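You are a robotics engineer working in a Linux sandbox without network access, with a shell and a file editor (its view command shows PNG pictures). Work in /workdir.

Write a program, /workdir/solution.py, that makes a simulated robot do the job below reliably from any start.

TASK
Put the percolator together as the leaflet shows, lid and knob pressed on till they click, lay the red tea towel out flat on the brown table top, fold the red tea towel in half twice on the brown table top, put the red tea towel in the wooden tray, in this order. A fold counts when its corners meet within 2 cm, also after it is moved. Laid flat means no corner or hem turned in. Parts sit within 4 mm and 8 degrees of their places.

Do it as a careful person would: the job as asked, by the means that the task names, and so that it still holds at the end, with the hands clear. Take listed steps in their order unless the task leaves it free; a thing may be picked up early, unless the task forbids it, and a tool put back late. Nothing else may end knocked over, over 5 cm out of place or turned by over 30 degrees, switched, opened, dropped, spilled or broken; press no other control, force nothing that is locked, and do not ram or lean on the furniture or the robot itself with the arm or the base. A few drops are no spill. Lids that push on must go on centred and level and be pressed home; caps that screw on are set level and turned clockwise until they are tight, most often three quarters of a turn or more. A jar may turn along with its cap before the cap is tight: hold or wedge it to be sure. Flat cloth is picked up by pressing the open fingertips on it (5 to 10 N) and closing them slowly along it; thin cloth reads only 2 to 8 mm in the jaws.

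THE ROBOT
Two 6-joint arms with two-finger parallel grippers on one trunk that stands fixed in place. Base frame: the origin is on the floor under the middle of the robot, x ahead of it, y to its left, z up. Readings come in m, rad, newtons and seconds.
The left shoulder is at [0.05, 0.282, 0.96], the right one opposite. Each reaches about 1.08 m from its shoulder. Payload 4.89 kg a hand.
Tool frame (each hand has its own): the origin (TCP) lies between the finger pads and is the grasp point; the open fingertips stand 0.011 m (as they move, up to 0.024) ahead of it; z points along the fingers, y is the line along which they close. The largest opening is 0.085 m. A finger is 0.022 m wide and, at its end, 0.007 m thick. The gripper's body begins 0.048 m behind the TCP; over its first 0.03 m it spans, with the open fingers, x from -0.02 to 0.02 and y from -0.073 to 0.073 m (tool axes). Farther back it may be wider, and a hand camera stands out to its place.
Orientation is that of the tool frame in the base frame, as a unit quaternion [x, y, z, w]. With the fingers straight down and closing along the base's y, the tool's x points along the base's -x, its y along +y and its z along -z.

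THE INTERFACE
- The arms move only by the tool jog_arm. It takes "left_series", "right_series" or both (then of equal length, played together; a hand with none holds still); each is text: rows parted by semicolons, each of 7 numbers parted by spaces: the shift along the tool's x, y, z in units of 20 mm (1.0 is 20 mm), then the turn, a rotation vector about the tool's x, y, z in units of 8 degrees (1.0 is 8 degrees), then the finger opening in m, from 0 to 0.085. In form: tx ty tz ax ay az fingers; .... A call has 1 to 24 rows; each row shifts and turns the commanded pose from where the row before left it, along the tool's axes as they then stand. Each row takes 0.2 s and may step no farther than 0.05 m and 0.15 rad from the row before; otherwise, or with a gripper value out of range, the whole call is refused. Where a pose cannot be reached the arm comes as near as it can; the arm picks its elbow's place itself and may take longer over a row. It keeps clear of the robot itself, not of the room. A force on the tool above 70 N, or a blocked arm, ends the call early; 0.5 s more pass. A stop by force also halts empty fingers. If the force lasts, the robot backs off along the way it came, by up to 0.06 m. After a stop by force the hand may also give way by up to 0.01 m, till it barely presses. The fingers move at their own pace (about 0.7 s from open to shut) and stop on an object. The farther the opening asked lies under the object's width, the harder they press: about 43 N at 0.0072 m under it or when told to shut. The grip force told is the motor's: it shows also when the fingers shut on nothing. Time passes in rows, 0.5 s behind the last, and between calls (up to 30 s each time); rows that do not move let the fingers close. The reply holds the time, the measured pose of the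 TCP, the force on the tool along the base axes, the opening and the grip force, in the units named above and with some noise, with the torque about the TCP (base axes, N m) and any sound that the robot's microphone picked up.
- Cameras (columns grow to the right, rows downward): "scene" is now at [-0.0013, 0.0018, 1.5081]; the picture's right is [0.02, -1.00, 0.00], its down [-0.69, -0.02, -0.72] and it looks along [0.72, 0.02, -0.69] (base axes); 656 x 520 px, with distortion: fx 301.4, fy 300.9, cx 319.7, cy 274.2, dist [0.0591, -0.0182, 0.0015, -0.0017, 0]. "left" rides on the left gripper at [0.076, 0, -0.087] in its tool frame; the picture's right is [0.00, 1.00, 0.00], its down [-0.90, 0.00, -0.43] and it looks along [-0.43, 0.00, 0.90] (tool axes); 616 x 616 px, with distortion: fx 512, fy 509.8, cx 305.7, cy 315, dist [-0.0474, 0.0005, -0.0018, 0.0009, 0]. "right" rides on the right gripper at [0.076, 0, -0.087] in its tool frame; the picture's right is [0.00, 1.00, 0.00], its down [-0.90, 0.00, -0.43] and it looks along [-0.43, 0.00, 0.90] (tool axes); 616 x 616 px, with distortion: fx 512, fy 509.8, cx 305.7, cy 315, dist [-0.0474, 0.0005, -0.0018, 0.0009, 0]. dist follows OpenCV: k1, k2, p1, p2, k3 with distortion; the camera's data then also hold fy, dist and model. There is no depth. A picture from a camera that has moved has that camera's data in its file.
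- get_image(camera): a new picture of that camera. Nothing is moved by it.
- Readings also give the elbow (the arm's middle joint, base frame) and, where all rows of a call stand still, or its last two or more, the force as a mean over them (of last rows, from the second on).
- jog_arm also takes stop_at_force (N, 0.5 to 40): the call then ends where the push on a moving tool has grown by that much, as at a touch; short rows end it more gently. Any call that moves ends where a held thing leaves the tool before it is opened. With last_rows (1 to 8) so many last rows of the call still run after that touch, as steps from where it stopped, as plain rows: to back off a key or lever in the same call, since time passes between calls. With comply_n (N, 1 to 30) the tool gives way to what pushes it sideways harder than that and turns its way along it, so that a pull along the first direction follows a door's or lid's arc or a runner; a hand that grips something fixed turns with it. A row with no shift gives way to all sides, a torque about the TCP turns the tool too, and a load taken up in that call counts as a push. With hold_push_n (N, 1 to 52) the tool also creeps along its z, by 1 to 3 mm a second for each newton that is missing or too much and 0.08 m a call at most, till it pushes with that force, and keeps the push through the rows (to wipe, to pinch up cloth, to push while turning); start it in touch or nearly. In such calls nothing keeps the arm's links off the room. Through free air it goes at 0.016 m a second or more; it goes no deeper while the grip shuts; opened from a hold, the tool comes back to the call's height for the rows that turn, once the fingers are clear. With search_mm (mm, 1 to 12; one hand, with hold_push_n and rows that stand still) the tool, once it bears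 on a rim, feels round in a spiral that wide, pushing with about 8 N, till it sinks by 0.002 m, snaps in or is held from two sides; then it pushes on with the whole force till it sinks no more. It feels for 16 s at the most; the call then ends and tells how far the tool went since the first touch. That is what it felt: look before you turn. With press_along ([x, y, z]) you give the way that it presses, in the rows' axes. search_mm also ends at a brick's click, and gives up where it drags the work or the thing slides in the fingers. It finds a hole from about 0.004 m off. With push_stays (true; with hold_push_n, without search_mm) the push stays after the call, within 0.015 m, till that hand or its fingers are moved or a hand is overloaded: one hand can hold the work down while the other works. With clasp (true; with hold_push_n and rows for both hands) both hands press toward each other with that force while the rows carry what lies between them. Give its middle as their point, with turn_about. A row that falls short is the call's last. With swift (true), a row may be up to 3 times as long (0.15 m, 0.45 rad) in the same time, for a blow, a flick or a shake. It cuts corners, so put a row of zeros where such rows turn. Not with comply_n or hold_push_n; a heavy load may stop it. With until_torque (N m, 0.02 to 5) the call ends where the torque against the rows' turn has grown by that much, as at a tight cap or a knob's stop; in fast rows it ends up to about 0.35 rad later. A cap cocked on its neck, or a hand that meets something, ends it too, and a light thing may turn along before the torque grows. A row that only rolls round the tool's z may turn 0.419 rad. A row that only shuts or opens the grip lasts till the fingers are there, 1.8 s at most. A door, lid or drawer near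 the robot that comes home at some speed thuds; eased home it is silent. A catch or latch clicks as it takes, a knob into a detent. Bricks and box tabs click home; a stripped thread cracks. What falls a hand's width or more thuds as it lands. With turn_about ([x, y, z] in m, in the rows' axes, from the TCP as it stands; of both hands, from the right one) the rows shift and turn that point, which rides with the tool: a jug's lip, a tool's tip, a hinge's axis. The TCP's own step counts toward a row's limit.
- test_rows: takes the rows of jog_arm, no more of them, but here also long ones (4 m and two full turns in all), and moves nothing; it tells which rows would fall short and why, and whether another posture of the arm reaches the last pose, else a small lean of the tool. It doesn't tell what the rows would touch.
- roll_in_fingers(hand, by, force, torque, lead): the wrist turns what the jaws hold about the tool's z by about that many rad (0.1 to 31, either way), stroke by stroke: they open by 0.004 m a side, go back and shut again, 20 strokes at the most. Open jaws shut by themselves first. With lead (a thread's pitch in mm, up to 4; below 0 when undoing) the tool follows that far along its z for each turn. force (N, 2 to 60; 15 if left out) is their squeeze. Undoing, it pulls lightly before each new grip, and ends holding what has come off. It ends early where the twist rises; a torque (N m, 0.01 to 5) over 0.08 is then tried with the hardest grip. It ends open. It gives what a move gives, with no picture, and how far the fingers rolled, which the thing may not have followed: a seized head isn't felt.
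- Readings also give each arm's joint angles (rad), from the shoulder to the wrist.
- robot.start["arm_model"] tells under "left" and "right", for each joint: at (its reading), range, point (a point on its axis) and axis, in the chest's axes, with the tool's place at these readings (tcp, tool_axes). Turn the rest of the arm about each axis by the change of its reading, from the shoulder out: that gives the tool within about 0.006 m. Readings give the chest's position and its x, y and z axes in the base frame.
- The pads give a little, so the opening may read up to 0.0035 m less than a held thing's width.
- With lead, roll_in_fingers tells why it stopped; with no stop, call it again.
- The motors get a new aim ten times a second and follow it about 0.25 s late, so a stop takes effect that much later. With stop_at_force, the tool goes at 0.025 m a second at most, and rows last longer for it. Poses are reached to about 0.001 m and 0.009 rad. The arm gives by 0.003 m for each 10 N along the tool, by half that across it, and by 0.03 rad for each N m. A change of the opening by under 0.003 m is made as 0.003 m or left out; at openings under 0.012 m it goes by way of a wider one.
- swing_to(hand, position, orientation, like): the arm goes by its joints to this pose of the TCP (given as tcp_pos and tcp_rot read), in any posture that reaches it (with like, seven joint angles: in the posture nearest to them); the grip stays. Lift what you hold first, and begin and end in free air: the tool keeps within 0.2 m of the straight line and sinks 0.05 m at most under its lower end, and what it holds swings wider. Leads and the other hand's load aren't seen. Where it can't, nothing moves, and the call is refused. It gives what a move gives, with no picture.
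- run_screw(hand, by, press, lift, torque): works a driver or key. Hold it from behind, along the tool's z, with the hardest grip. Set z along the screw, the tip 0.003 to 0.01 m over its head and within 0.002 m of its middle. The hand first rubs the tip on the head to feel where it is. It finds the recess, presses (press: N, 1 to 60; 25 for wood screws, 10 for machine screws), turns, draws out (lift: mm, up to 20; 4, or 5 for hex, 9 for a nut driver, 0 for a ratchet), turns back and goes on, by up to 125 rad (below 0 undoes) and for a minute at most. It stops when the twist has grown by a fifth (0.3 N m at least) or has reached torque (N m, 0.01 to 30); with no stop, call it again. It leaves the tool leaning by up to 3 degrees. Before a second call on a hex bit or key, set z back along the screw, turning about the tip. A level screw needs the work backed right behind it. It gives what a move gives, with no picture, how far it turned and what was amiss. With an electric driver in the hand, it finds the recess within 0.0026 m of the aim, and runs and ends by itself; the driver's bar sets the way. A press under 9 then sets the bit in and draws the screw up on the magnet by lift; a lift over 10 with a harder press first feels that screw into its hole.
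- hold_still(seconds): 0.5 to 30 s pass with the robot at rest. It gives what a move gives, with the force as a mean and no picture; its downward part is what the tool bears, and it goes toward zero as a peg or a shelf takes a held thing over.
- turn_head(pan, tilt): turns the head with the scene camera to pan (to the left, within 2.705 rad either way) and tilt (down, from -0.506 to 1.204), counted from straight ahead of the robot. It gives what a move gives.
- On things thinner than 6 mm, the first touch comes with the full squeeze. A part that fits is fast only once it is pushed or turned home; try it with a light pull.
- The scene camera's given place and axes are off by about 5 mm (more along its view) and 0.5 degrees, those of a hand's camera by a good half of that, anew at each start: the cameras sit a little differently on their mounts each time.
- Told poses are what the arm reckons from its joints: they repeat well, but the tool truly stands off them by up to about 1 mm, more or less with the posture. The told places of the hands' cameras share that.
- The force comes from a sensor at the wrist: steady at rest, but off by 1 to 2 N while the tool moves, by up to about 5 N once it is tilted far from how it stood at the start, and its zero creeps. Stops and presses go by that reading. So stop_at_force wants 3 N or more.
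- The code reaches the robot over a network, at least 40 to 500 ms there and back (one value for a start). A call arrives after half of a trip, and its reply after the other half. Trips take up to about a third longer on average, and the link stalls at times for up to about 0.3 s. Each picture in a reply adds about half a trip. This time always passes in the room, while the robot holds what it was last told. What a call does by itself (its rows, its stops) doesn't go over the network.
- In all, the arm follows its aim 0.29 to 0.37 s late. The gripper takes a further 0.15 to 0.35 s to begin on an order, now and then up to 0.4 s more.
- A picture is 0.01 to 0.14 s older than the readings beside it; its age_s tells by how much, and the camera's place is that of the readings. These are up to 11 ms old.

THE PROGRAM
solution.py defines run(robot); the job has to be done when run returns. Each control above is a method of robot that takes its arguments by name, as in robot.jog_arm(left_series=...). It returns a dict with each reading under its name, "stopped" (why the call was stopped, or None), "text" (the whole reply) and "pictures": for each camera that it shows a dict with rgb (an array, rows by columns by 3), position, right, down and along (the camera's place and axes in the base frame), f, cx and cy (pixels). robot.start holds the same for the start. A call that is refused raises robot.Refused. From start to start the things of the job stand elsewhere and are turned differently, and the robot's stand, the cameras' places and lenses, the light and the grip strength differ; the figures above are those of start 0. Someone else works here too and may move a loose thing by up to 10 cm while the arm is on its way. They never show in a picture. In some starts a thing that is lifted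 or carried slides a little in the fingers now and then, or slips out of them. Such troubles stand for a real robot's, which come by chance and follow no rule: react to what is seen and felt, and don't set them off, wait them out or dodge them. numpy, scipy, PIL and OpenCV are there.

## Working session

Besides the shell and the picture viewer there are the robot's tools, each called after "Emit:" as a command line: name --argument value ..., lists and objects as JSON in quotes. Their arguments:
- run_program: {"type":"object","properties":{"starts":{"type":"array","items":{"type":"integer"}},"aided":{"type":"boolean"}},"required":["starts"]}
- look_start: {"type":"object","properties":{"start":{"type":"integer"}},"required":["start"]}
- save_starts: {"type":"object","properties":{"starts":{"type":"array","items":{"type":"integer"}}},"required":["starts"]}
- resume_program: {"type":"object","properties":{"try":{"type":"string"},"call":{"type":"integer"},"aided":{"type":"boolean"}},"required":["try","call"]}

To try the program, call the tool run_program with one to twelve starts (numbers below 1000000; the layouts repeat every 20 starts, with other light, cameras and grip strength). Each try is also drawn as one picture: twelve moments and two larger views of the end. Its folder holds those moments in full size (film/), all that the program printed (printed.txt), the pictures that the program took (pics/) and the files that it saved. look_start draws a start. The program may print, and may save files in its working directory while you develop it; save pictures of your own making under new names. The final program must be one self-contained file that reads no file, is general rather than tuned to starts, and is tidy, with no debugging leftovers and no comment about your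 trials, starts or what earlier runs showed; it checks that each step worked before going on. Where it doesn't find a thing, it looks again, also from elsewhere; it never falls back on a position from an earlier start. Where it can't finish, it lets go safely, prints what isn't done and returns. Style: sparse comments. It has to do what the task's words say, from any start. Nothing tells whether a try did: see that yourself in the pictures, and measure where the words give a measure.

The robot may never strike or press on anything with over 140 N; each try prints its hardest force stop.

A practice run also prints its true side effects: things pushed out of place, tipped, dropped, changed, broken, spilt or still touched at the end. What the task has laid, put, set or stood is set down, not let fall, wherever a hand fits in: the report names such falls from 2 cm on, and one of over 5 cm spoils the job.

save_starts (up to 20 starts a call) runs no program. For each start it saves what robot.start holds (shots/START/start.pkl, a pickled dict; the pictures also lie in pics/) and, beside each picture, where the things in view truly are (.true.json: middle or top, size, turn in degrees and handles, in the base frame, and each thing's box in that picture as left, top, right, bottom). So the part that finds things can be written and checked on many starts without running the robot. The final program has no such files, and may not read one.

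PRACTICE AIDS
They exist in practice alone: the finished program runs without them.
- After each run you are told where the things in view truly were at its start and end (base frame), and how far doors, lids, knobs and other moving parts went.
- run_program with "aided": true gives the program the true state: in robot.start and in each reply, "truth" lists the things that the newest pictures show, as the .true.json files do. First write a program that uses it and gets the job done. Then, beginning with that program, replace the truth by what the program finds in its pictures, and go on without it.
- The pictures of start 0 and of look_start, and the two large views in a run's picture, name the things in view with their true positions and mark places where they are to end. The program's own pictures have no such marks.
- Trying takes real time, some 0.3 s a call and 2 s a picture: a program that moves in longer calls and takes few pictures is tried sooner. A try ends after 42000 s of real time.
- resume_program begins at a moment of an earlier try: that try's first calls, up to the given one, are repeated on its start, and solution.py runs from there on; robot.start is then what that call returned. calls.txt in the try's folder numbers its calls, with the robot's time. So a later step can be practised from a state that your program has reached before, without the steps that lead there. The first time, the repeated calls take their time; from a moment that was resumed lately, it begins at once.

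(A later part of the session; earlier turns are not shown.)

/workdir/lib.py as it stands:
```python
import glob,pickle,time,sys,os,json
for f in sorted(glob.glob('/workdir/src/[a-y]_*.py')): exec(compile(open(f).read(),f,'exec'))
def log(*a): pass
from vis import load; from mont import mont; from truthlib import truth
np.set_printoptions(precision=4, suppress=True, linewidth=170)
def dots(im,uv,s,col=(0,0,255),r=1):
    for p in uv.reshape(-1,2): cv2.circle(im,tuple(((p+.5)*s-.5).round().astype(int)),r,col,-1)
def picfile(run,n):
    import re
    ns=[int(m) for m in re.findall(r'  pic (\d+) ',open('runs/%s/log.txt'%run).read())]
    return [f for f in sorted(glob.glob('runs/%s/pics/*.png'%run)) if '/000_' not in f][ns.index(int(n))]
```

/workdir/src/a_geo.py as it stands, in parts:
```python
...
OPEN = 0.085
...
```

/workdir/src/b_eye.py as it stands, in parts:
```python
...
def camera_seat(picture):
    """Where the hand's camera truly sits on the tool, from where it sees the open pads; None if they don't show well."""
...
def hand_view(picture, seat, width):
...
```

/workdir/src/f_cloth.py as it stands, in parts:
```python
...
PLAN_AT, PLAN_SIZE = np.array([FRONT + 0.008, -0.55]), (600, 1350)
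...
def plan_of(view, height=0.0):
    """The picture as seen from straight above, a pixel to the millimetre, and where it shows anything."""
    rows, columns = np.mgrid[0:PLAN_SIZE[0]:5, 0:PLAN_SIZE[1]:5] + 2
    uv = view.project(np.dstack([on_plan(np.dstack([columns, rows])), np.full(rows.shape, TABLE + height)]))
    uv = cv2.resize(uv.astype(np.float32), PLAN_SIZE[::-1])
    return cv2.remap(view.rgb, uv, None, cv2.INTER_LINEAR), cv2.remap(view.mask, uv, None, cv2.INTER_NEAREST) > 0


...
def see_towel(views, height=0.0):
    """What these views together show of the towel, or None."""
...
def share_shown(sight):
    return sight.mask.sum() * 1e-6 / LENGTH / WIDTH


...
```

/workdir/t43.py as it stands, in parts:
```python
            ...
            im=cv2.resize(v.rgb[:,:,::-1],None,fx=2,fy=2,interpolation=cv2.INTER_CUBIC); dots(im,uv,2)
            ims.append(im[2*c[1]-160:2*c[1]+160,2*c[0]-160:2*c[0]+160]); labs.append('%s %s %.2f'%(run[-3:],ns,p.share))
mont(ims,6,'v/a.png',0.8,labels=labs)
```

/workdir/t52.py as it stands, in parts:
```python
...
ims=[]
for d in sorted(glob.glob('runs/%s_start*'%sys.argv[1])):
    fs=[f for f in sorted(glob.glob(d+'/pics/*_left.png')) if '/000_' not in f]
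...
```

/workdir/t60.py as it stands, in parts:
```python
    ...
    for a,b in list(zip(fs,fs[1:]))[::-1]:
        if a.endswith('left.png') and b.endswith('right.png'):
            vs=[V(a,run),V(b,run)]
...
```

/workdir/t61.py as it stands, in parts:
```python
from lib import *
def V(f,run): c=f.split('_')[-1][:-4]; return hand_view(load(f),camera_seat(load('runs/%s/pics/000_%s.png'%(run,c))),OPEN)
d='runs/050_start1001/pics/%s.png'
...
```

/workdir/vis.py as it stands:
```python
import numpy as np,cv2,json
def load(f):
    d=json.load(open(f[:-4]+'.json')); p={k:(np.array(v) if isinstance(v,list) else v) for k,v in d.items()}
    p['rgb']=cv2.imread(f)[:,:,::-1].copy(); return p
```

View /workdir/v/a.png

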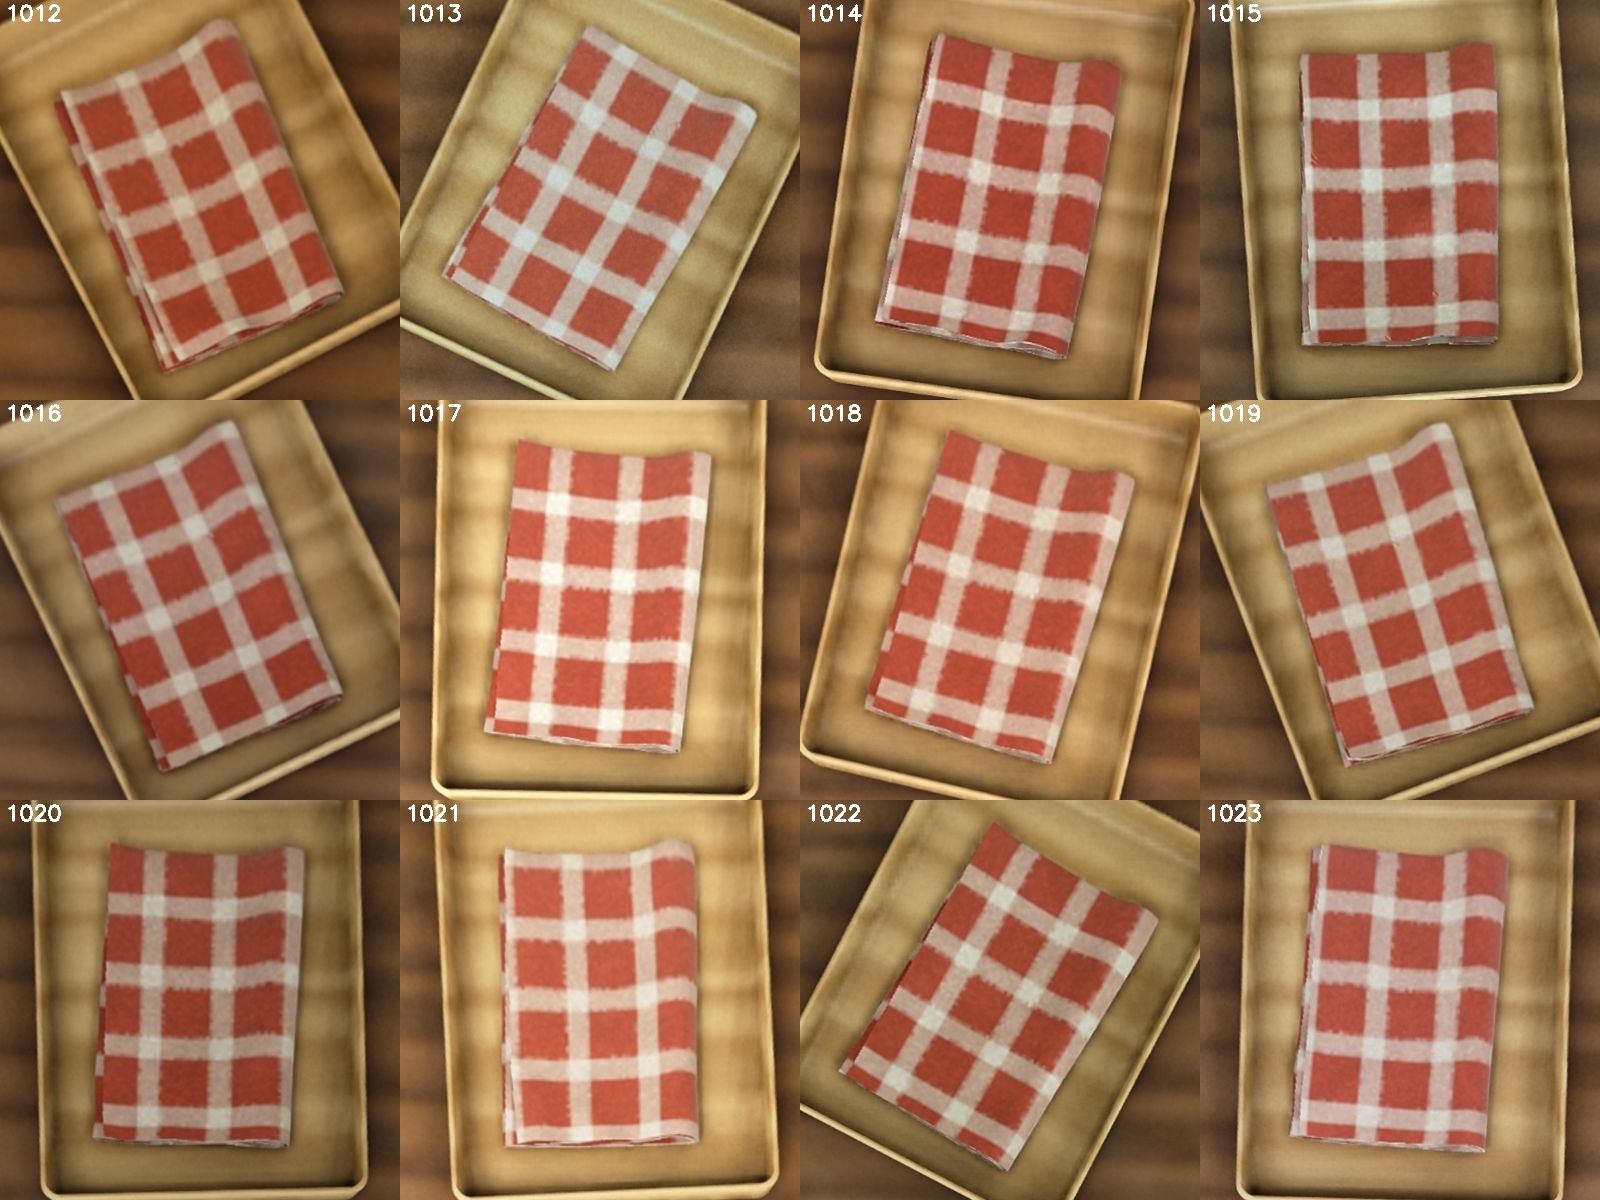

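```bash
cd /workdir; cat > t62.py <<'E'
# last flat state of each clean run
from lib import *
def V(f,run): c=f.split('_')[-1][:-4]; return hand_view(load(f),camera_seat(load('runs/%s/pics/000_%s.png'%(run,c))),OPEN)
ims=[]
for d in sorted(glob.glob('runs/%s_start*'%sys.argv[1])):
    fs=[f for f in sorted(glob.glob(d+'/pics/*.png')) if '/000_' not in f]; run=d[5:]
    for a,b in list(zip(fs,fs[1:]))[::-1]:
        if a.endswith('left.png') and b.endswith('right.png'):
            vs=[V(a,run),V(b,run)]
            if vs[0].tool_pos[2]<1.1: continue
            s=see_towel(vs)
            if s and share_shown(s)>0.94:
                (p,m),(q,n)=[plan_of(v) for v in vs]; cy=int((s.centre[1]-PLAN_AT[1])*1000)
                im=q.copy(); use=m&((np.arange(1350)>cy)|~n); im[use]=p[use]
                im=im[:370,cy-245:cy+245][::-1,::-1,::-1].copy(); cv2.putText(im,'%s %s %.2f'%(d[-4:],a[-12:-9],share_shown(s)),(5,20),0,0.6,(255,255,255),2); ims.append(im); break
while len(ims)%4: ims.append(ims[0]*0)
cv2.imwrite('v/a.png',np.vstack([np.hstack(ims[i:i+4]) for i in range(0,len(ims),4)]))
E
python3 t62.py 052; cat src/e_pot.py
```

```text
# Putting the percolator together

# grip: the width held; opening: the jaws before and after; tips: the fingertips' height over the part's foot;
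# entry, seat: the height of its foot over the table where it meets its place and where it is home
Job = namedtuple("Job", "shape grip opening tips entry seat clicks")
JOBS = [Job(STEM, 0.008, 0.03, 0.092, 0.012, 0.004, False), Job(BASKET, 0.014, 0.026, 0.0292, 0.120, 0.065, False),
        Job(DISC, 0.016, 0.034, 0.005, 0.120, 0.103, False), Job(LID, 0.018, 0.038, 0.0195, 0.125, 0.1186, True),
        Job(KNOB, 0.03, 0.048, 0.010, 0.1476, 0.137, True)]
LID_SEAT = JOBS[3].seat
LEAFLET_X = 1.06
# For the parts that can tip over: the tilt at which they lie, and their grips as (height on the axis, width, roll of the hand)
TIPPED = {STEM.name: (100, [(0.083, 0.008, 0), (0.035, 0.008, 0)]), BASKET.name: (90, [(0.021, 0.058, 0), (0.019, 0.038, 90)]),
          KNOB.name: (90, [(0.016, 0.03, 0), (0.013, 0.026, 90)])}


def hand_balls(width):
    """The hand as balls (x, y, z, radius) in the tool frame."""
    y, tip = width / 2, tip_ahead(width)
    half = [(x, y + 0.004, z, 0.006) for x in (-0.006, 0.006) for z in (tip - 0.006, tip - 0.018)]
    half += [(0, y + 0.006, tip - 0.035, 0.014), (0, y + 0.018, tip - 0.052, 0.018), (0, 0.053, -0.065, 0.02), (0, 0.02, -0.068, 0.022)]
    middle = [(0, 0, -0.11, 0.045), (0, 0, -0.16, 0.045), (0.045, 0, -0.1, 0.02), (0.08, 0.012, -0.095, 0.022), (0.08, -0.012, -0.095, 0.022)]
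    return np.array(half + [(x, -y, z, r) for x, y, z, r in half] + middle)


def clearance(pos, R, width, posts):
    """The least gap between the hand and upright posts (x, y, radius, height)."""
    balls, posts = hand_balls(width), np.array(posts)
    centres = (pos + balls[:, :3] @ R.T)[:, None]
    beside, above = norm(centres[..., :2] - posts[:, :2]) - posts[:, 2], centres[..., 2] - TABLE - posts[:, 3]
    return (np.hypot(np.maximum(beside, 0), np.maximum(above, 0)) - balls[:, 3:]).min()


def spout_heading(view, foot):
    red, yellow, light = balanced(view)
    dark = ((light < np.median(light) - 0.3) & (np.abs(red) < 0.2) & (np.abs(yellow) < 0.2)).astype(np.float32)
    body = view.without(pot_hull(foot))
    angles = np.arange(0, 360, 2)
    score = 0
    for image, outline in ((painted(view, "blue"), [(0.062, 0.078), (0.068, 0.088), (0.074, 0.1), (0.078, 0.11)]),
                           (dark, [(-0.058, 0.11), (-0.07, 0.11), (-0.078, 0.1), (-0.078, 0.08), (-0.078, 0.06), (-0.068, 0.04)])):
        uv = view.project(np.stack([foot + np.c_[r * toward(angles), np.full(len(angles), h)] for r, h in outline], 1))
        score = score + ((sample(image, uv) - 0.3) * body.sees(uv)).mean(1)
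    return angles[ndi.gaussian_filter1d(score, 2, mode="wrap").argmax()]


def right_edge(view):
    """Where the table ends on the right: the wood's grain runs along y, so the first sharp change along y is its edge."""
    ys = np.arange(-0.36, -0.66, -0.002)
    uv = view.project(np.stack([*np.meshgrid(np.arange(0.66, 0.92, 0.004), ys), np.full((len(ys), 65), TABLE)], -1))
    tone, seen = sample(view.tone, uv), view.sees(uv)
    both = seen[3:] & seen[:-3]
    share = (both & (norm(tone[3:] - tone[:-3]) > 0.5)).sum(1) / np.maximum(both.sum(1), 15)
    ends = np.flatnonzero((share > 0.7) | (both.sum(1) < 15))
    return ys[ends[0] if len(ends) else -1]


class Assembly:
    def __init__(self, rig):
        self.rig, self.hand = rig, rig.right
        self.places, self.spout, self.stem_off, self.done = {}, 0.0, np.zeros(3), []
        self.taken_at, self.fallen = None, None

    def pot_posts(self):
        pot = self.places[POT.name][:2]
        return [(*pot, 0.05, 0.135), (*pot, 0.016, 0.165 if KNOB in self.done else 0.135)] + [
            (*(pot + r * toward(self.spout)), 0.014, 0.122) for r in (-0.078, -0.06, 0.06, 0.078)]

    def posts(self, without):
        return self.pot_posts() + [(*self.places[s.name][:2], s.radius, s.top) for s in PARTS if s is not without and s not in self.done]

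    def travel(self, pos, R, width=None, height=0.2):
        hand = self.hand
        z = max(TABLE + height, min(hand.pos[2], pos[2]))
        hand.move((np.r_[hand.pos[:2], max(z, hand.pos[2])],), (np.r_[pos[:2], max(z, pos[2])], R, width), (pos,))

    def locate(self, view, shape, span=None):
        """Finds a thing on the table, anywhere or within span of its last place, and notes where it stands."""
        xs, ys = ((0.62, 1.05), (-0.6, 0.3)) if span is None else self.places[shape.name][:2, None] + [-span, span]
        lidded = shape is POT and LID in self.done
        found = find_on_table(view, LID if lidded else shape, xs, ys, LID_SEAT * lidded)
        log("locate", shape.name, span, found.foot, round(found.share, 2))
        if found.share < (0.64 if span is None else 0.58):
            return None
        self.places[shape.name] = at(found.foot)
        if shape is POT and span is None:
            self.spout = spout_heading(view, at(found.foot))
        return found.foot - UP * LID_SEAT * lidded

    def look_past_pot(self):
        return self.hand.look().without(pot_hull(self.places[POT.name]))

    def lookouts(self, shape):
        """Views of the table from one place after another, first of where this thing was."""
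        spots = [(0.7, -0.3, 0), (0.83, -0.3, 10), (0.82, -0.05, 10), (0.7, -0.04, 0), (0.7, 0.14, 0), (0.7, -0.46, 0),
                 (0.84, -0.46, 10), (0.76, -0.18, 5)]
        if shape.name in self.places:
            x, y = self.places[shape.name][:2]
            spots.insert(0, (np.clip(x - 0.03, 0.68, 0.84), y, 3))
        for x, y, lean in spots:
            self.travel(at((x, y), 0.31), tool(0, lean), OPEN if self.hand.asked > 0 else None)
            yield self.hand.look() if shape is POT else self.look_past_pot()

    def find(self, *missing):
        for view in self.lookouts(missing[0]):
            missing = [shape for shape in missing if self.locate(view, shape) is None]
            if not missing:
                return
        raise Trouble("the %s was not found standing on the table" % missing[0].name)

    def examine(self, shape, foot, axis, heights):
        """Looks from two sides at a part that seems to lie about there, and notes how it lies; False if it isn't there."""
        hand, views, middle = self.hand, [], foot + axis * shape.top / 2
        in_pot = norm(foot[:2] - self.places[POT.name][:2]) < 0.01
        for side in (-1, 1):
            self.travel(*hand.leaning(middle + [-0.06, 0.055 * side, 0.19], tool()), OPEN)
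            views.append(hand.look() if in_pot else self.look_past_pot())
        for look in [STEM_TOP] if in_pot and shape is STEM else looks_of(shape):
            found = find_fallen(views, look, *(foot[:2, None] + [-0.042, 0.042]), heights)
            log("examine", shape.name, found.foot, found.axis, round(np.degrees(np.arccos(found.axis[2]))), round(found.share, 2), TRUTH(shape))
            if found.share > (0.7 if look is BASKET else 0.54):
                break
        else:
            return False
        if shape.name in MOUTHS:
            if found.axis[2] < 0.7 and not in_pot:
                ahead = unit(found.axis[:2] * np.sign(found.axis[:2] @ toward(hand.bearing(middle))))
                self.travel(*hand.leaning(at(middle[:2] - 0.11 * ahead, 0.2), tool(heading(ahead), 12)))
                views.append(self.look_past_pot())
            found = right_way_round(views[-1], shape, found)
        self.places[shape.name] = at(found.foot)
        self.fallen = found if in_pot or found.foot[2] > TABLE + 0.004 or found.axis[2] < 0.99 else None
        return True

    def trace(self, shape):
        """Looks over the table for a part that the fingers have missed or lost; True if it is there."""
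        for view in self.lookouts(shape):
            guesses = [find_on_table(view, shape, (FRONT, LEAFLET_X), (-0.6, 0.3))] + [
                find_fallen([view], look, (FRONT, LEAFLET_X - 0.06), (-0.55, 0.12), (0, 0.004), self.posts(shape)) for look in looks_of(shape)]
            foot, axis, share = max(guesses, key=lambda guess: guess.share)
            log("fallen?", foot, axis, round(share, 2))
            if share > 0.55 and self.examine(shape, foot, axis, (0, 0.02)):
                return True
        return False

    def lies_askew(self, job, felt_home):
        """Whether a part that isn't on the table lies in the pot, but not in its place."""
        shape, pot = job.shape, self.places[POT.name]
        self.travel(at(pot, 0.21), tool(self.hand.bearing(pot), 10), job.opening)
        if self.seated(job):
            return False
        if self.examine(shape, at(pot, job.seat), UP, (job.seat - 0.002, 0.01 if shape is STEM else 0.15)):
            return self.fallen.axis[2] < 0.99 or norm(self.fallen.foot - at(pot, job.seat)) > 0.006
        if not felt_home:
            raise Trouble("the %s was not found" % shape.name)
        return False

    def held_at(self, job, foot, R, axis=UP):
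        return foot + axis * (job.tips + tip_drop(tipped_to(axis).T @ R, job.grip))

    def plan(self, job, foot, axis):
        """The tool's axes for taking the part and for setting it in the pot."""
        hand, pot = self.hand, self.places[POT.name]
        options = []
        for lean in (10, 18, 26, 34):
            for swing in (0, 20, -20, 40, -40, 60, -60, 80, -80, 100, -100):
                R = tipped_to(axis) @ tool(hand.bearing(foot) + swing, lean)
                grasp = self.held_at(job, foot, R, axis)
                gap = min(clearance(grasp + axis * h, R, job.opening, self.posts(job.shape)) for h in (0, 0.03, 0.06))
                if gap > -0.01:
                    options.append((lean / 10 + abs(swing) / 50 + 400 * max(0, 0.015 - gap), lean, grasp, R))
        for _, lean, grasp, R in sorted(options, key=lambda o: o[0]):
            over = tool(hand.bearing(pot), lean)
            if hand.reaches((grasp, R), (grasp + UP * 0.17, R), (self.held_at(job, pot + UP * (max(job.entry, 0.125) + 0.05), over), over)):
                return R, over
        raise Trouble("the %s is out of reach" % job.shape.name)

    def take(self, job):
        """Grips the part; gives the axes to carry it with and its pose in the tool, or None."""
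        hand, shape = self.hand, job.shape
        fallen, self.fallen = self.fallen, None
        foot, axis = fallen[:2] if fallen else (self.places[shape.name], UP)
        R, over = self.plan(job, foot, axis)
        self.travel(foot + axis * (shape.top + 0.045), R, job.opening)
        foot = foot if fallen else self.locate(hand.look(), shape, 0.02)
        if foot is None:
            return None
        grasp = self.held_at(job, foot, R, axis)
        hand.settle(self.held_at(job._replace(tips=shape.top + 0.004, grip=job.opening), foot, R, axis), R)
        hand.feel(grasp)
        log("down", (hand.pos - grasp) * 1000, hand.force)
        if norm(hand.pos - grasp) < 0.003 and abs(hand.grip(0) - job.grip) < 0.005:
            self.taken_at = grasp, R
            return over, Pose(hand.R.T @ (foot - hand.pos), hand.R.T @ axis, 1.0)
        hand.grip(job.opening)
        return None

    def has_room(self, shape, pos, R, width):
        """Whether the hand can come to this pose from above and along its fingers, beside this part."""
        posts = self.posts(shape) + [(FRONT + 50, 0, 50, -0.008), (LEAFLET_X + 50, 0, 50, 0.3)]
        way = [(pos - back * R[:, 2], R) for back in (0, 0.02, 0.045)] + [(pos + UP * 0.05, R), (at(pos - 0.06 * R[:, 2], 0.25), R)]
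        return all(clearance(*pose, width, posts) > 0.003 for pose in way) and self.hand.reaches(*way)

    def free_places(self, shape, tilt, yaws):
        """The feet and axes with which the part can rest near the table's edge at this tilt, the best first."""
        posts, found = np.array(self.posts(shape)), []
        for spot, yaw in product(grid((FRONT + 0.07, FRONT + 0.22), (-0.42, -0.12), (TABLE, TABLE), 0.03), yaws):
            foot, axes = spot + UP * shape.radius * toward(tilt)[1], turn(UP, yaw) @ turn(Y, tilt)
            line = np.linspace(foot, foot + shape.top * axes[:, 2], 5)[:, :2]
            room = min((norm(line[:, None] - posts[:, :2]) - posts[:, 2]).min(), 0.09)
            if room > 0.045 and line[-1, 0] > FRONT + 0.03 and -0.45 < line[-1, 1] < -0.1:
                found.append((line[-2, 0] - 4 * room, foot, axes))
        return [place[1:] for place in sorted(found, key=lambda place: place[0])[:40]]

    def grips_on(self, shape, fallen, grip, lean):
        """The poses in which the hand can take the fallen part at this lean to its axis, each with the part's axes."""
        height, width, roll = grip
        for flip, spin in product((0, 180), sorted(range(-168, 181, 12), key=abs)):
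            own = turn(UP, heading(fallen.axis)) @ turn(Y, np.degrees(np.arccos(fallen.axis[2]))) @ turn(UP, spin)
            R = own @ tool(0, lean, roll + flip)
            grasp = fallen.foot + height * fallen.axis - R[:, 2] * (tip_ahead(width) - 0.008)
            lift = max(0, TABLE + 0.001 + tip_drop(R, width + 0.006) - grasp[2])
            if abs(R[2, 1]) < 0.42 and lift < 0.01 and self.has_room(shape, grasp + UP * lift, R, width + 0.02):
                yield grasp + UP * lift, R, own

    def plan_righting(self, shape, fallen):
        """A grip on the fallen part and the pose that stands it on a free place, or else lays it there."""
        tilt, grips = TIPPED[shape.name]
        standing, lying = self.free_places(shape, 0, (0, 30, -30)), self.free_places(shape, tilt, (180, 135, -135, 90, -90))
        ways = [(standing, grips[0], lean) for lean in (66, 55, 78)]
        leans = sorted(range(70, 161, 15), key=lambda lean: abs(lean - 95 + 30 * fallen.axis[2]))
        ways += [(lying, grip, lean) for grip in grips for lean in ([90] if grip[2] else leans)]
        for places, grip, lean in ways:
            for grasp, R, own in islice(self.grips_on(shape, fallen, grip, lean), 3):
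                for foot, axes in places:
                    down, final = foot + axes @ own.T @ (grasp - fallen.foot), axes @ own.T @ R
                    if down[2] - tip_drop(final, grip[1]) > TABLE and self.has_room(shape, down, final, grip[1] + 0.02):
                        return grip[1], (grasp, R), (down, final), foot
        raise Trouble("the fallen %s is out of reach" % shape.name)

    def swing(self, pos, R, width=None):
        """Travels to a steeply leaning pose; the arm may fall short on the way, so the hand waits above till it is there."""
        hand = self.hand
        hand.move((at(hand.pos, max(hand.pos[2] - TABLE, 0.24)),))
        if not (any(hand.move((at(pos, 0.24), R, width)) for _ in range(3)) and hand.move((pos, R))):
            raise Trouble("the arm does not come round")

    def turn_up(self, shape):
        """Takes a part that has tipped over a step toward standing."""
        hand, fallen, self.fallen = self.hand, self.fallen, None
        width, (grasp, R), (down, final), foot = self.plan_righting(shape, fallen)
        log("right", grasp, hand.angles(grasp, R), down, hand.angles(down, final), foot, final @ R.T @ fallen.axis)
        self.rig.left.move((at((0.55, 0.5), 0.38),))
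        self.swing(grasp - 0.045 * R[:, 2], R, width + 0.02)
        hand.settle(grasp - 0.03 * R[:, 2], R)
        hand.feel(grasp)
        log("down", (hand.pos - grasp) * 1000, hand.force)
        if abs(hand.grip(0) - width) < 0.005:
            SHOT("across", [hand])
            self.swing(down + UP * 0.014, final)
            if abs(hand.width - width) < 0.005:
                self.places[shape.name] = at(foot)
                SHOT("upright", [hand])
                hand.feel(down - UP * 0.008, 0.008)
                log("stood", (hand.pos - down) * 1000, hand.force, TRUTH(shape))
        hand.grip(width + 0.02)
        hand.shift(-0.045 * hand.R[:, 2], speed=0.08)

    def in_hand(self, view, shape, held):
        """The part's pose in the tool as the picture shows it, for it may have slid."""
        plain = shape._replace(rings=[(r, h, 0, whole) for r, h, _, whole in shape.rings])
        best = held._replace(share=0.5)
        for slant in (0, 5, -5, 11, -11):
            T = turn(Y, slant)
            feet = view.tool_pos + (T @ held.foot + grid((-0.006, 0.006), (0, 0), (-0.003, 0.009), 0.001)) @ view.tool_R.T
            found = best_fit(view, plain, feet, 0.002, axis=view.tool_R @ T @ held.axis, shift=0.002, lift=0.002, tilt=0.04)
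            if found.share > best.share:
                best = Pose(view.tool_R.T @ (found.foot - view.tool_pos), view.tool_R.T @ found.axis, found.share)
            if best.share > 0.62:
                break
        log("held", (best.foot - held.foot) * 1000, np.degrees(best.axis - held.axis), round(best.share, 2))
        return best

    def press(self, push):
        hand = self.hand
        self.rig.play({hand: [(hand.pos, hand.R, 0)] * 5}, hold_push_n=push, press_along=list(-hand.R[2]))
        log("press", push, hand.pos, hand.force, hand.width)

    def insert(self, job, R, held):
        """Brings the held part to its seat; False if it left the fingers on the way."""
        hand, shape = self.hand, job.shape
        for nudge in (0 * X, 0 * X, X, -X, Y, -Y):
            for _ in range(3):
                over = self.places[POT.name] + UP * (max(job.entry, 0.125) + 0.045) - R @ held.foot
                self.travel(over, R, height=over[2] - TABLE)
                if abs(hand.width - job.grip) > 0.005:
                    return False
                view = hand.look()
                held = self.in_hand(view, shape, held)
                view.hide(edges_of(shape, view.tool_pos + view.tool_R @ held.foot, view.tool_R @ held.axis, view.pos)[0], 3)
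                pot = self.locate(view, POT, 0.012)
                if pot is not None:
                    break
                self.find(POT)
            else:
                raise Trouble("the pot was not found")
            upright = Rot.align_vectors([UP], [R @ held.axis])[0].as_matrix() @ R
            base = pot + 0.002 * nudge + self.stem_off * (shape in (BASKET, DISC)) - upright @ held.foot
            hand.settle(base + UP * (job.entry + 0.005), upright)
            rest, snaps = hand.force[2], self.rig.snaps
            if hand.feel(base + UP * max(job.entry - 0.006, job.seat - 0.004), 0.01) and job.entry - job.seat > 0.003:
                hand.feel(base + UP * (job.seat - 0.005), 0.02)
            log("in", (hand.pos - base) * 1000, hand.force)
            if abs(hand.width - job.grip) > 0.005:
                return False
            if job.clicks:
                self.press(20)
            if self.rig.snaps > snaps or hand.pos[2] - base[2] < job.seat + (0.004 if job.clicks else 0.008):
                for push in (35, 46) * job.clicks:
                    if self.rig.snaps == snaps:
                        self.press(push)
                hand.bear(rest + 1)
                hand.grip(job.grip + 0.008)
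                hand.move((at(hand.pos, max(0.125, job.seat + shape.top) + 0.06),))
                if job.clicks and self.rig.snaps == snaps:
                    self.push_home(job)
                return True
            hand.bear(rest)
        raise Trouble("the %s would not go into its place" % shape.name)

    def push_home(self, job):
        """Presses on the part's top with the shut fingers."""
        hand, pot = self.hand, self.places[POT.name]
        R = tool(hand.bearing(pot), 10)
        top = at(pot, job.seat + job.shape.top + tip_drop(R, 0)) - R[:, 2] * [1, 1, 0] * tip_ahead(0)
        hand.move((top + UP * 0.015, R, 0))
        rest = hand.force[2]
        hand.feel(top - UP * 0.005)
        self.press(52)
        hand.bear(rest)
        hand.move((hand.pos + UP * 0.04, None, job.opening))

    def seated(self, job):
        """Looks whether the part sits in its place."""
        view, shape = self.hand.look(), job.shape
        pot = self.places[POT.name]
        if not job.clicks:
            pot = fit_shape(view, POT, pot, lift=0.002).foot
        found = best_fit(view, shape, grid(*(pot[:2, None] + [-0.005, 0.005]), [pot[2] + job.seat] * 2, 0.0007), 0.002, lift=0.001)
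        off = (found.foot - pot) * [1, 1, 0]
        log("seated", (found.foot - pot) * 1000, round(found.share, 2), TRUTH(shape))
        if shape in (STEM, BASKET) and found.share > 0.45:
            self.stem_off = off
        return found.share > (0.35 if shape is STEM else 0.5) and norm(off) < 0.005

    def fit(self, job):
        self.fallen = None
        for _ in range(8):
            felt_home = False
            if self.fallen and self.fallen.axis[2] < 0.8 and job.shape.name in TIPPED:
                self.turn_up(job.shape)
            else:
                taken = self.take(job)
                felt_home = taken and self.insert(job, *taken)
                if felt_home and self.seated(job):
                    return
            self.hand.move((at(self.hand.pos, 0.22), None, job.opening))
            if not self.trace(job.shape) and not self.lies_askew(job, felt_home):
                return self.push_home(job) if job.clicks else None
        raise Trouble("the %s is not in its place" % job.shape.name)

    def put_down(self):
        """Sets a part that is still in the hand back where it was taken."""
        hand = self.hand
        if hand.asked == 0 and hand.width > 0.004:
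            if self.taken_at:
                grasp, R = self.taken_at
                self.travel(grasp + UP * 0.03, R, height=0.3)
                hand.feel(grasp - UP * 0.01)
            hand.grip(hand.width + 0.012)
            hand.shift(UP * 0.06, speed=0.08)

    def run(self):
        self.find(POT, *PARTS)
        for job in JOBS:
            log("==", job.shape.name)
            self.fit(job)
            self.done.append(job.shape)
        self.taken_at = None

    def slide(self, goal):
        """Leads the finished percolator over the table by its knob, with a light pull that also tries the knob and the lid."""
        hand, job = self.hand, JOBS[-1]
        for _ in range(4):
            pot = self.places[POT.name]
            R = next((R for R in (tool(hand.bearing(pot), lean) for lean in (10, 18, 26))
                      if hand.reaches((at(pot, 0.24), R), (at(goal, 0.24), R))), tool(hand.bearing(pot), 34))
            self.travel(at(pot, 0.215), R, job.opening, 0.215)
            pot = self.locate(hand.look(), POT, 0.02)
            if pot is None:
                self.find(POT)
                continue
            grasp = self.held_at(job, pot + UP * job.seat, R)
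            hand.settle(grasp + UP * 0.022, R)
            hand.feel(grasp)
            rest = hand.force[2]
            fast = abs(hand.grip(0) - job.grip) < 0.005 and hand.bear(rest - 2.5)
            log("pull", fast, hand.force, (hand.pos - grasp) * 1000)
            if fast:
                hand.shift(at(goal) - at(pot), speed=0.07)
                self.places[POT.name] = at(pot + hand.pos - grasp)
                log("slid", hand.force, (hand.pos - grasp) * 1000)
            else:
                hand.feel(grasp - UP * 0.003)
            hand.bear(rest + 1)
            hand.grip(job.opening)
            hand.move((at(hand.pos, 0.215),))
            if not fast:
                self.push_home(job)
            elif self.locate(hand.look(), POT, 0.01) is not None and self.seated(job) and norm(self.places[POT.name] - at(goal)) < 0.015:
                return
        raise Trouble("the percolator's lid and knob don't hold")

    def make_room(self):
        """Sets the percolator aside; gives the place where it stood."""
        home = self.places[POT.name]
        self.travel(at((0.74, -0.46), 0.31), tool(), OPEN)
        edge = right_edge(self.hand.look())
        log("edge", edge)
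        self.slide((min(home[0], 0.85), min(home[1], max(edge + 0.075, -0.46))))
        return home
```

View /workdir/v/a.png

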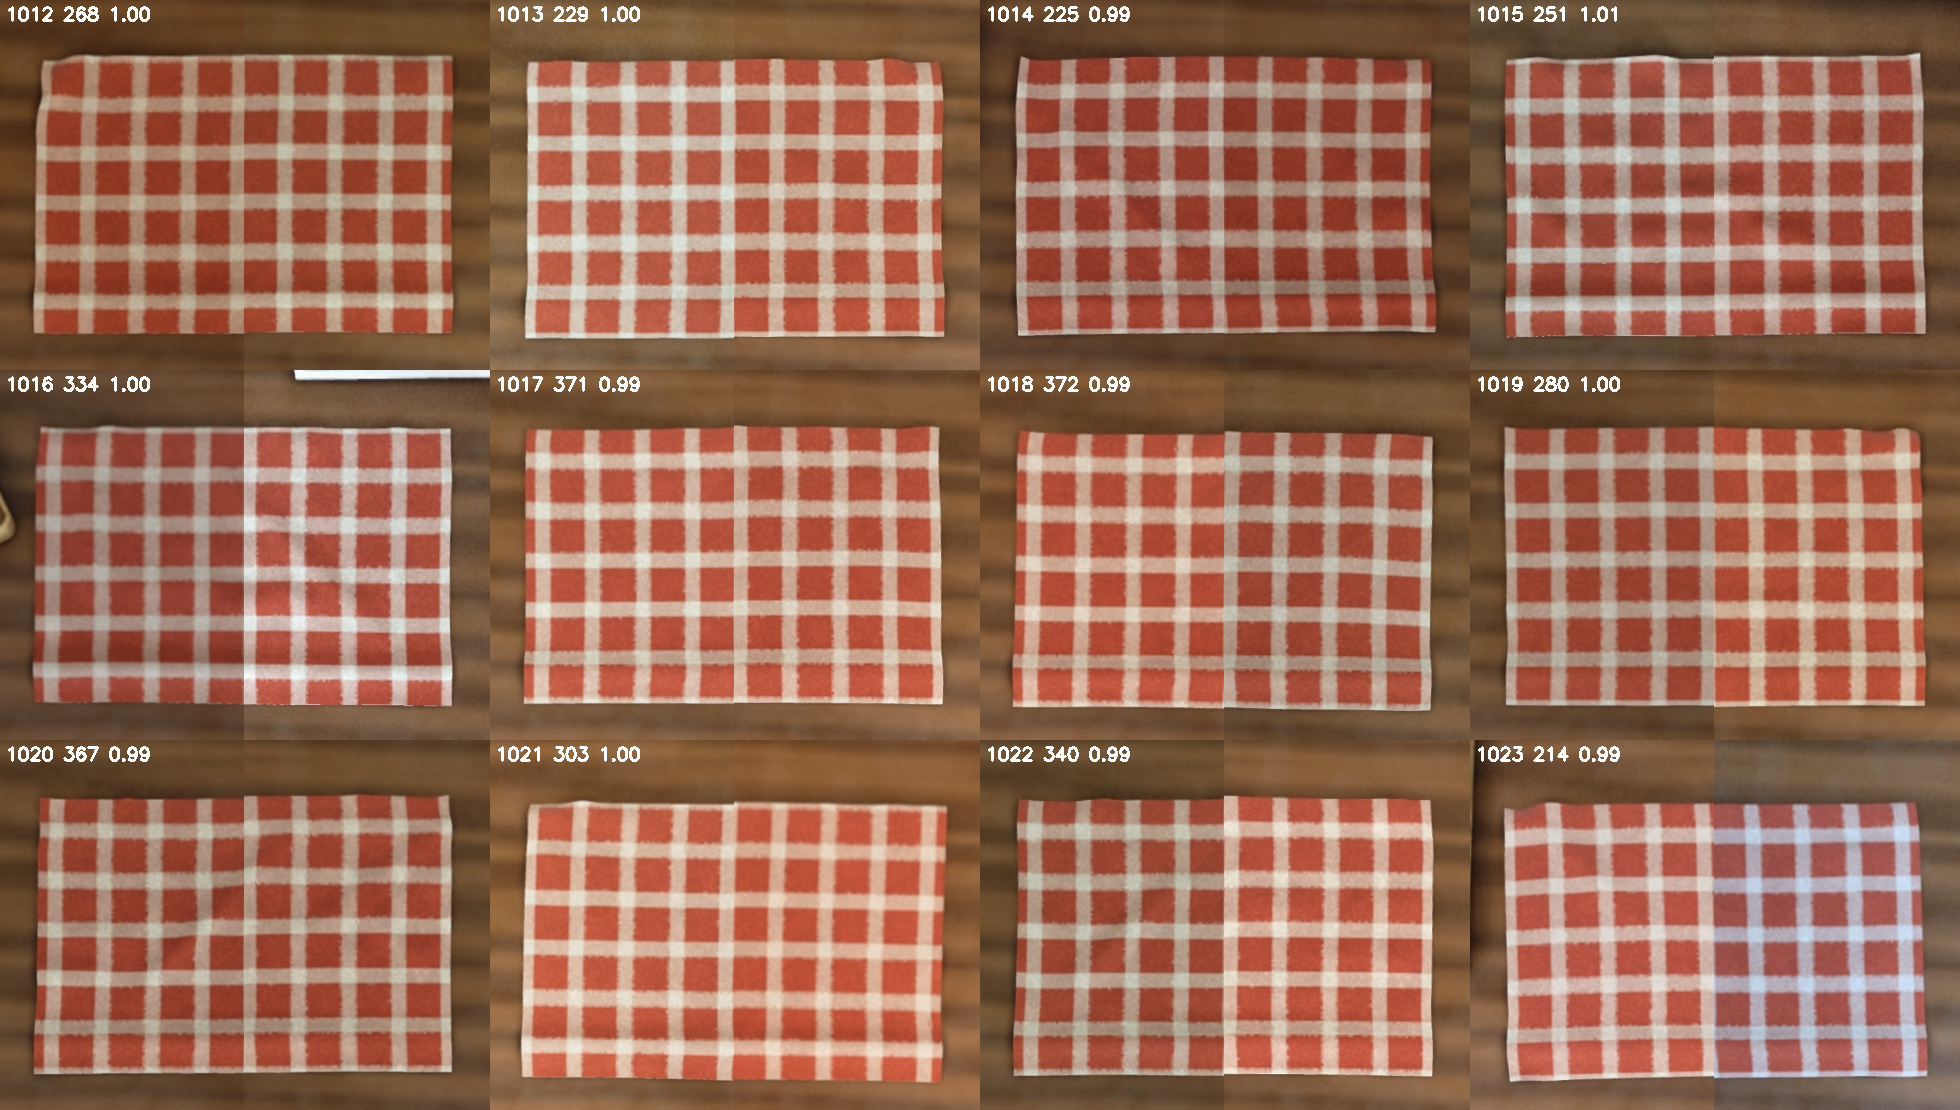

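```bash
cd /workdir; cat > t63.py <<'E'
# right-hand pictures of the assembly phase of clean runs, one row a run
from lib import *
rows=[]
ds=sorted(glob.glob('runs/%s_start*'%sys.argv[1]))[int(sys.argv[2]):int(sys.argv[3])]
for d in ds:
    fs=[f for f in sorted(glob.glob(d+'/pics/*.png')) if '/000_' not in f]
    n=next(i for i,f in enumerate(fs) if 'right' not in f); fs=fs[:n]; print(d,n)
    ims=[]
    for f in fs:
        im=cv2.resize(cv2.imread(f)[100:560,78:538],(98,98),interpolation=cv2.INTER_AREA); ims.append(im)
    cv2.putText(ims[0],d[-4:],(3,14),0,0.5,(0,255,255),1)
    while len(ims)%20: ims.append(ims[0]*0)
    rows+=[np.hstack(ims[i:i+20]) for i in range(0,len(ims),20)]
cv2.imwrite('v/a.png',np.vstack(rows))
E
python3 t63.py 052 0 12
```

```text
runs/052_start1012 20
runs/052_start1013 22
runs/052_start1014 23
runs/052_start1015 23
runs/052_start1016 23
runs/052_start1017 21
runs/052_start1018 30
runs/052_start1019 21
runs/052_start1020 23
runs/052_start1021 20
runs/052_start1022 24
runs/052_start1023 23
```

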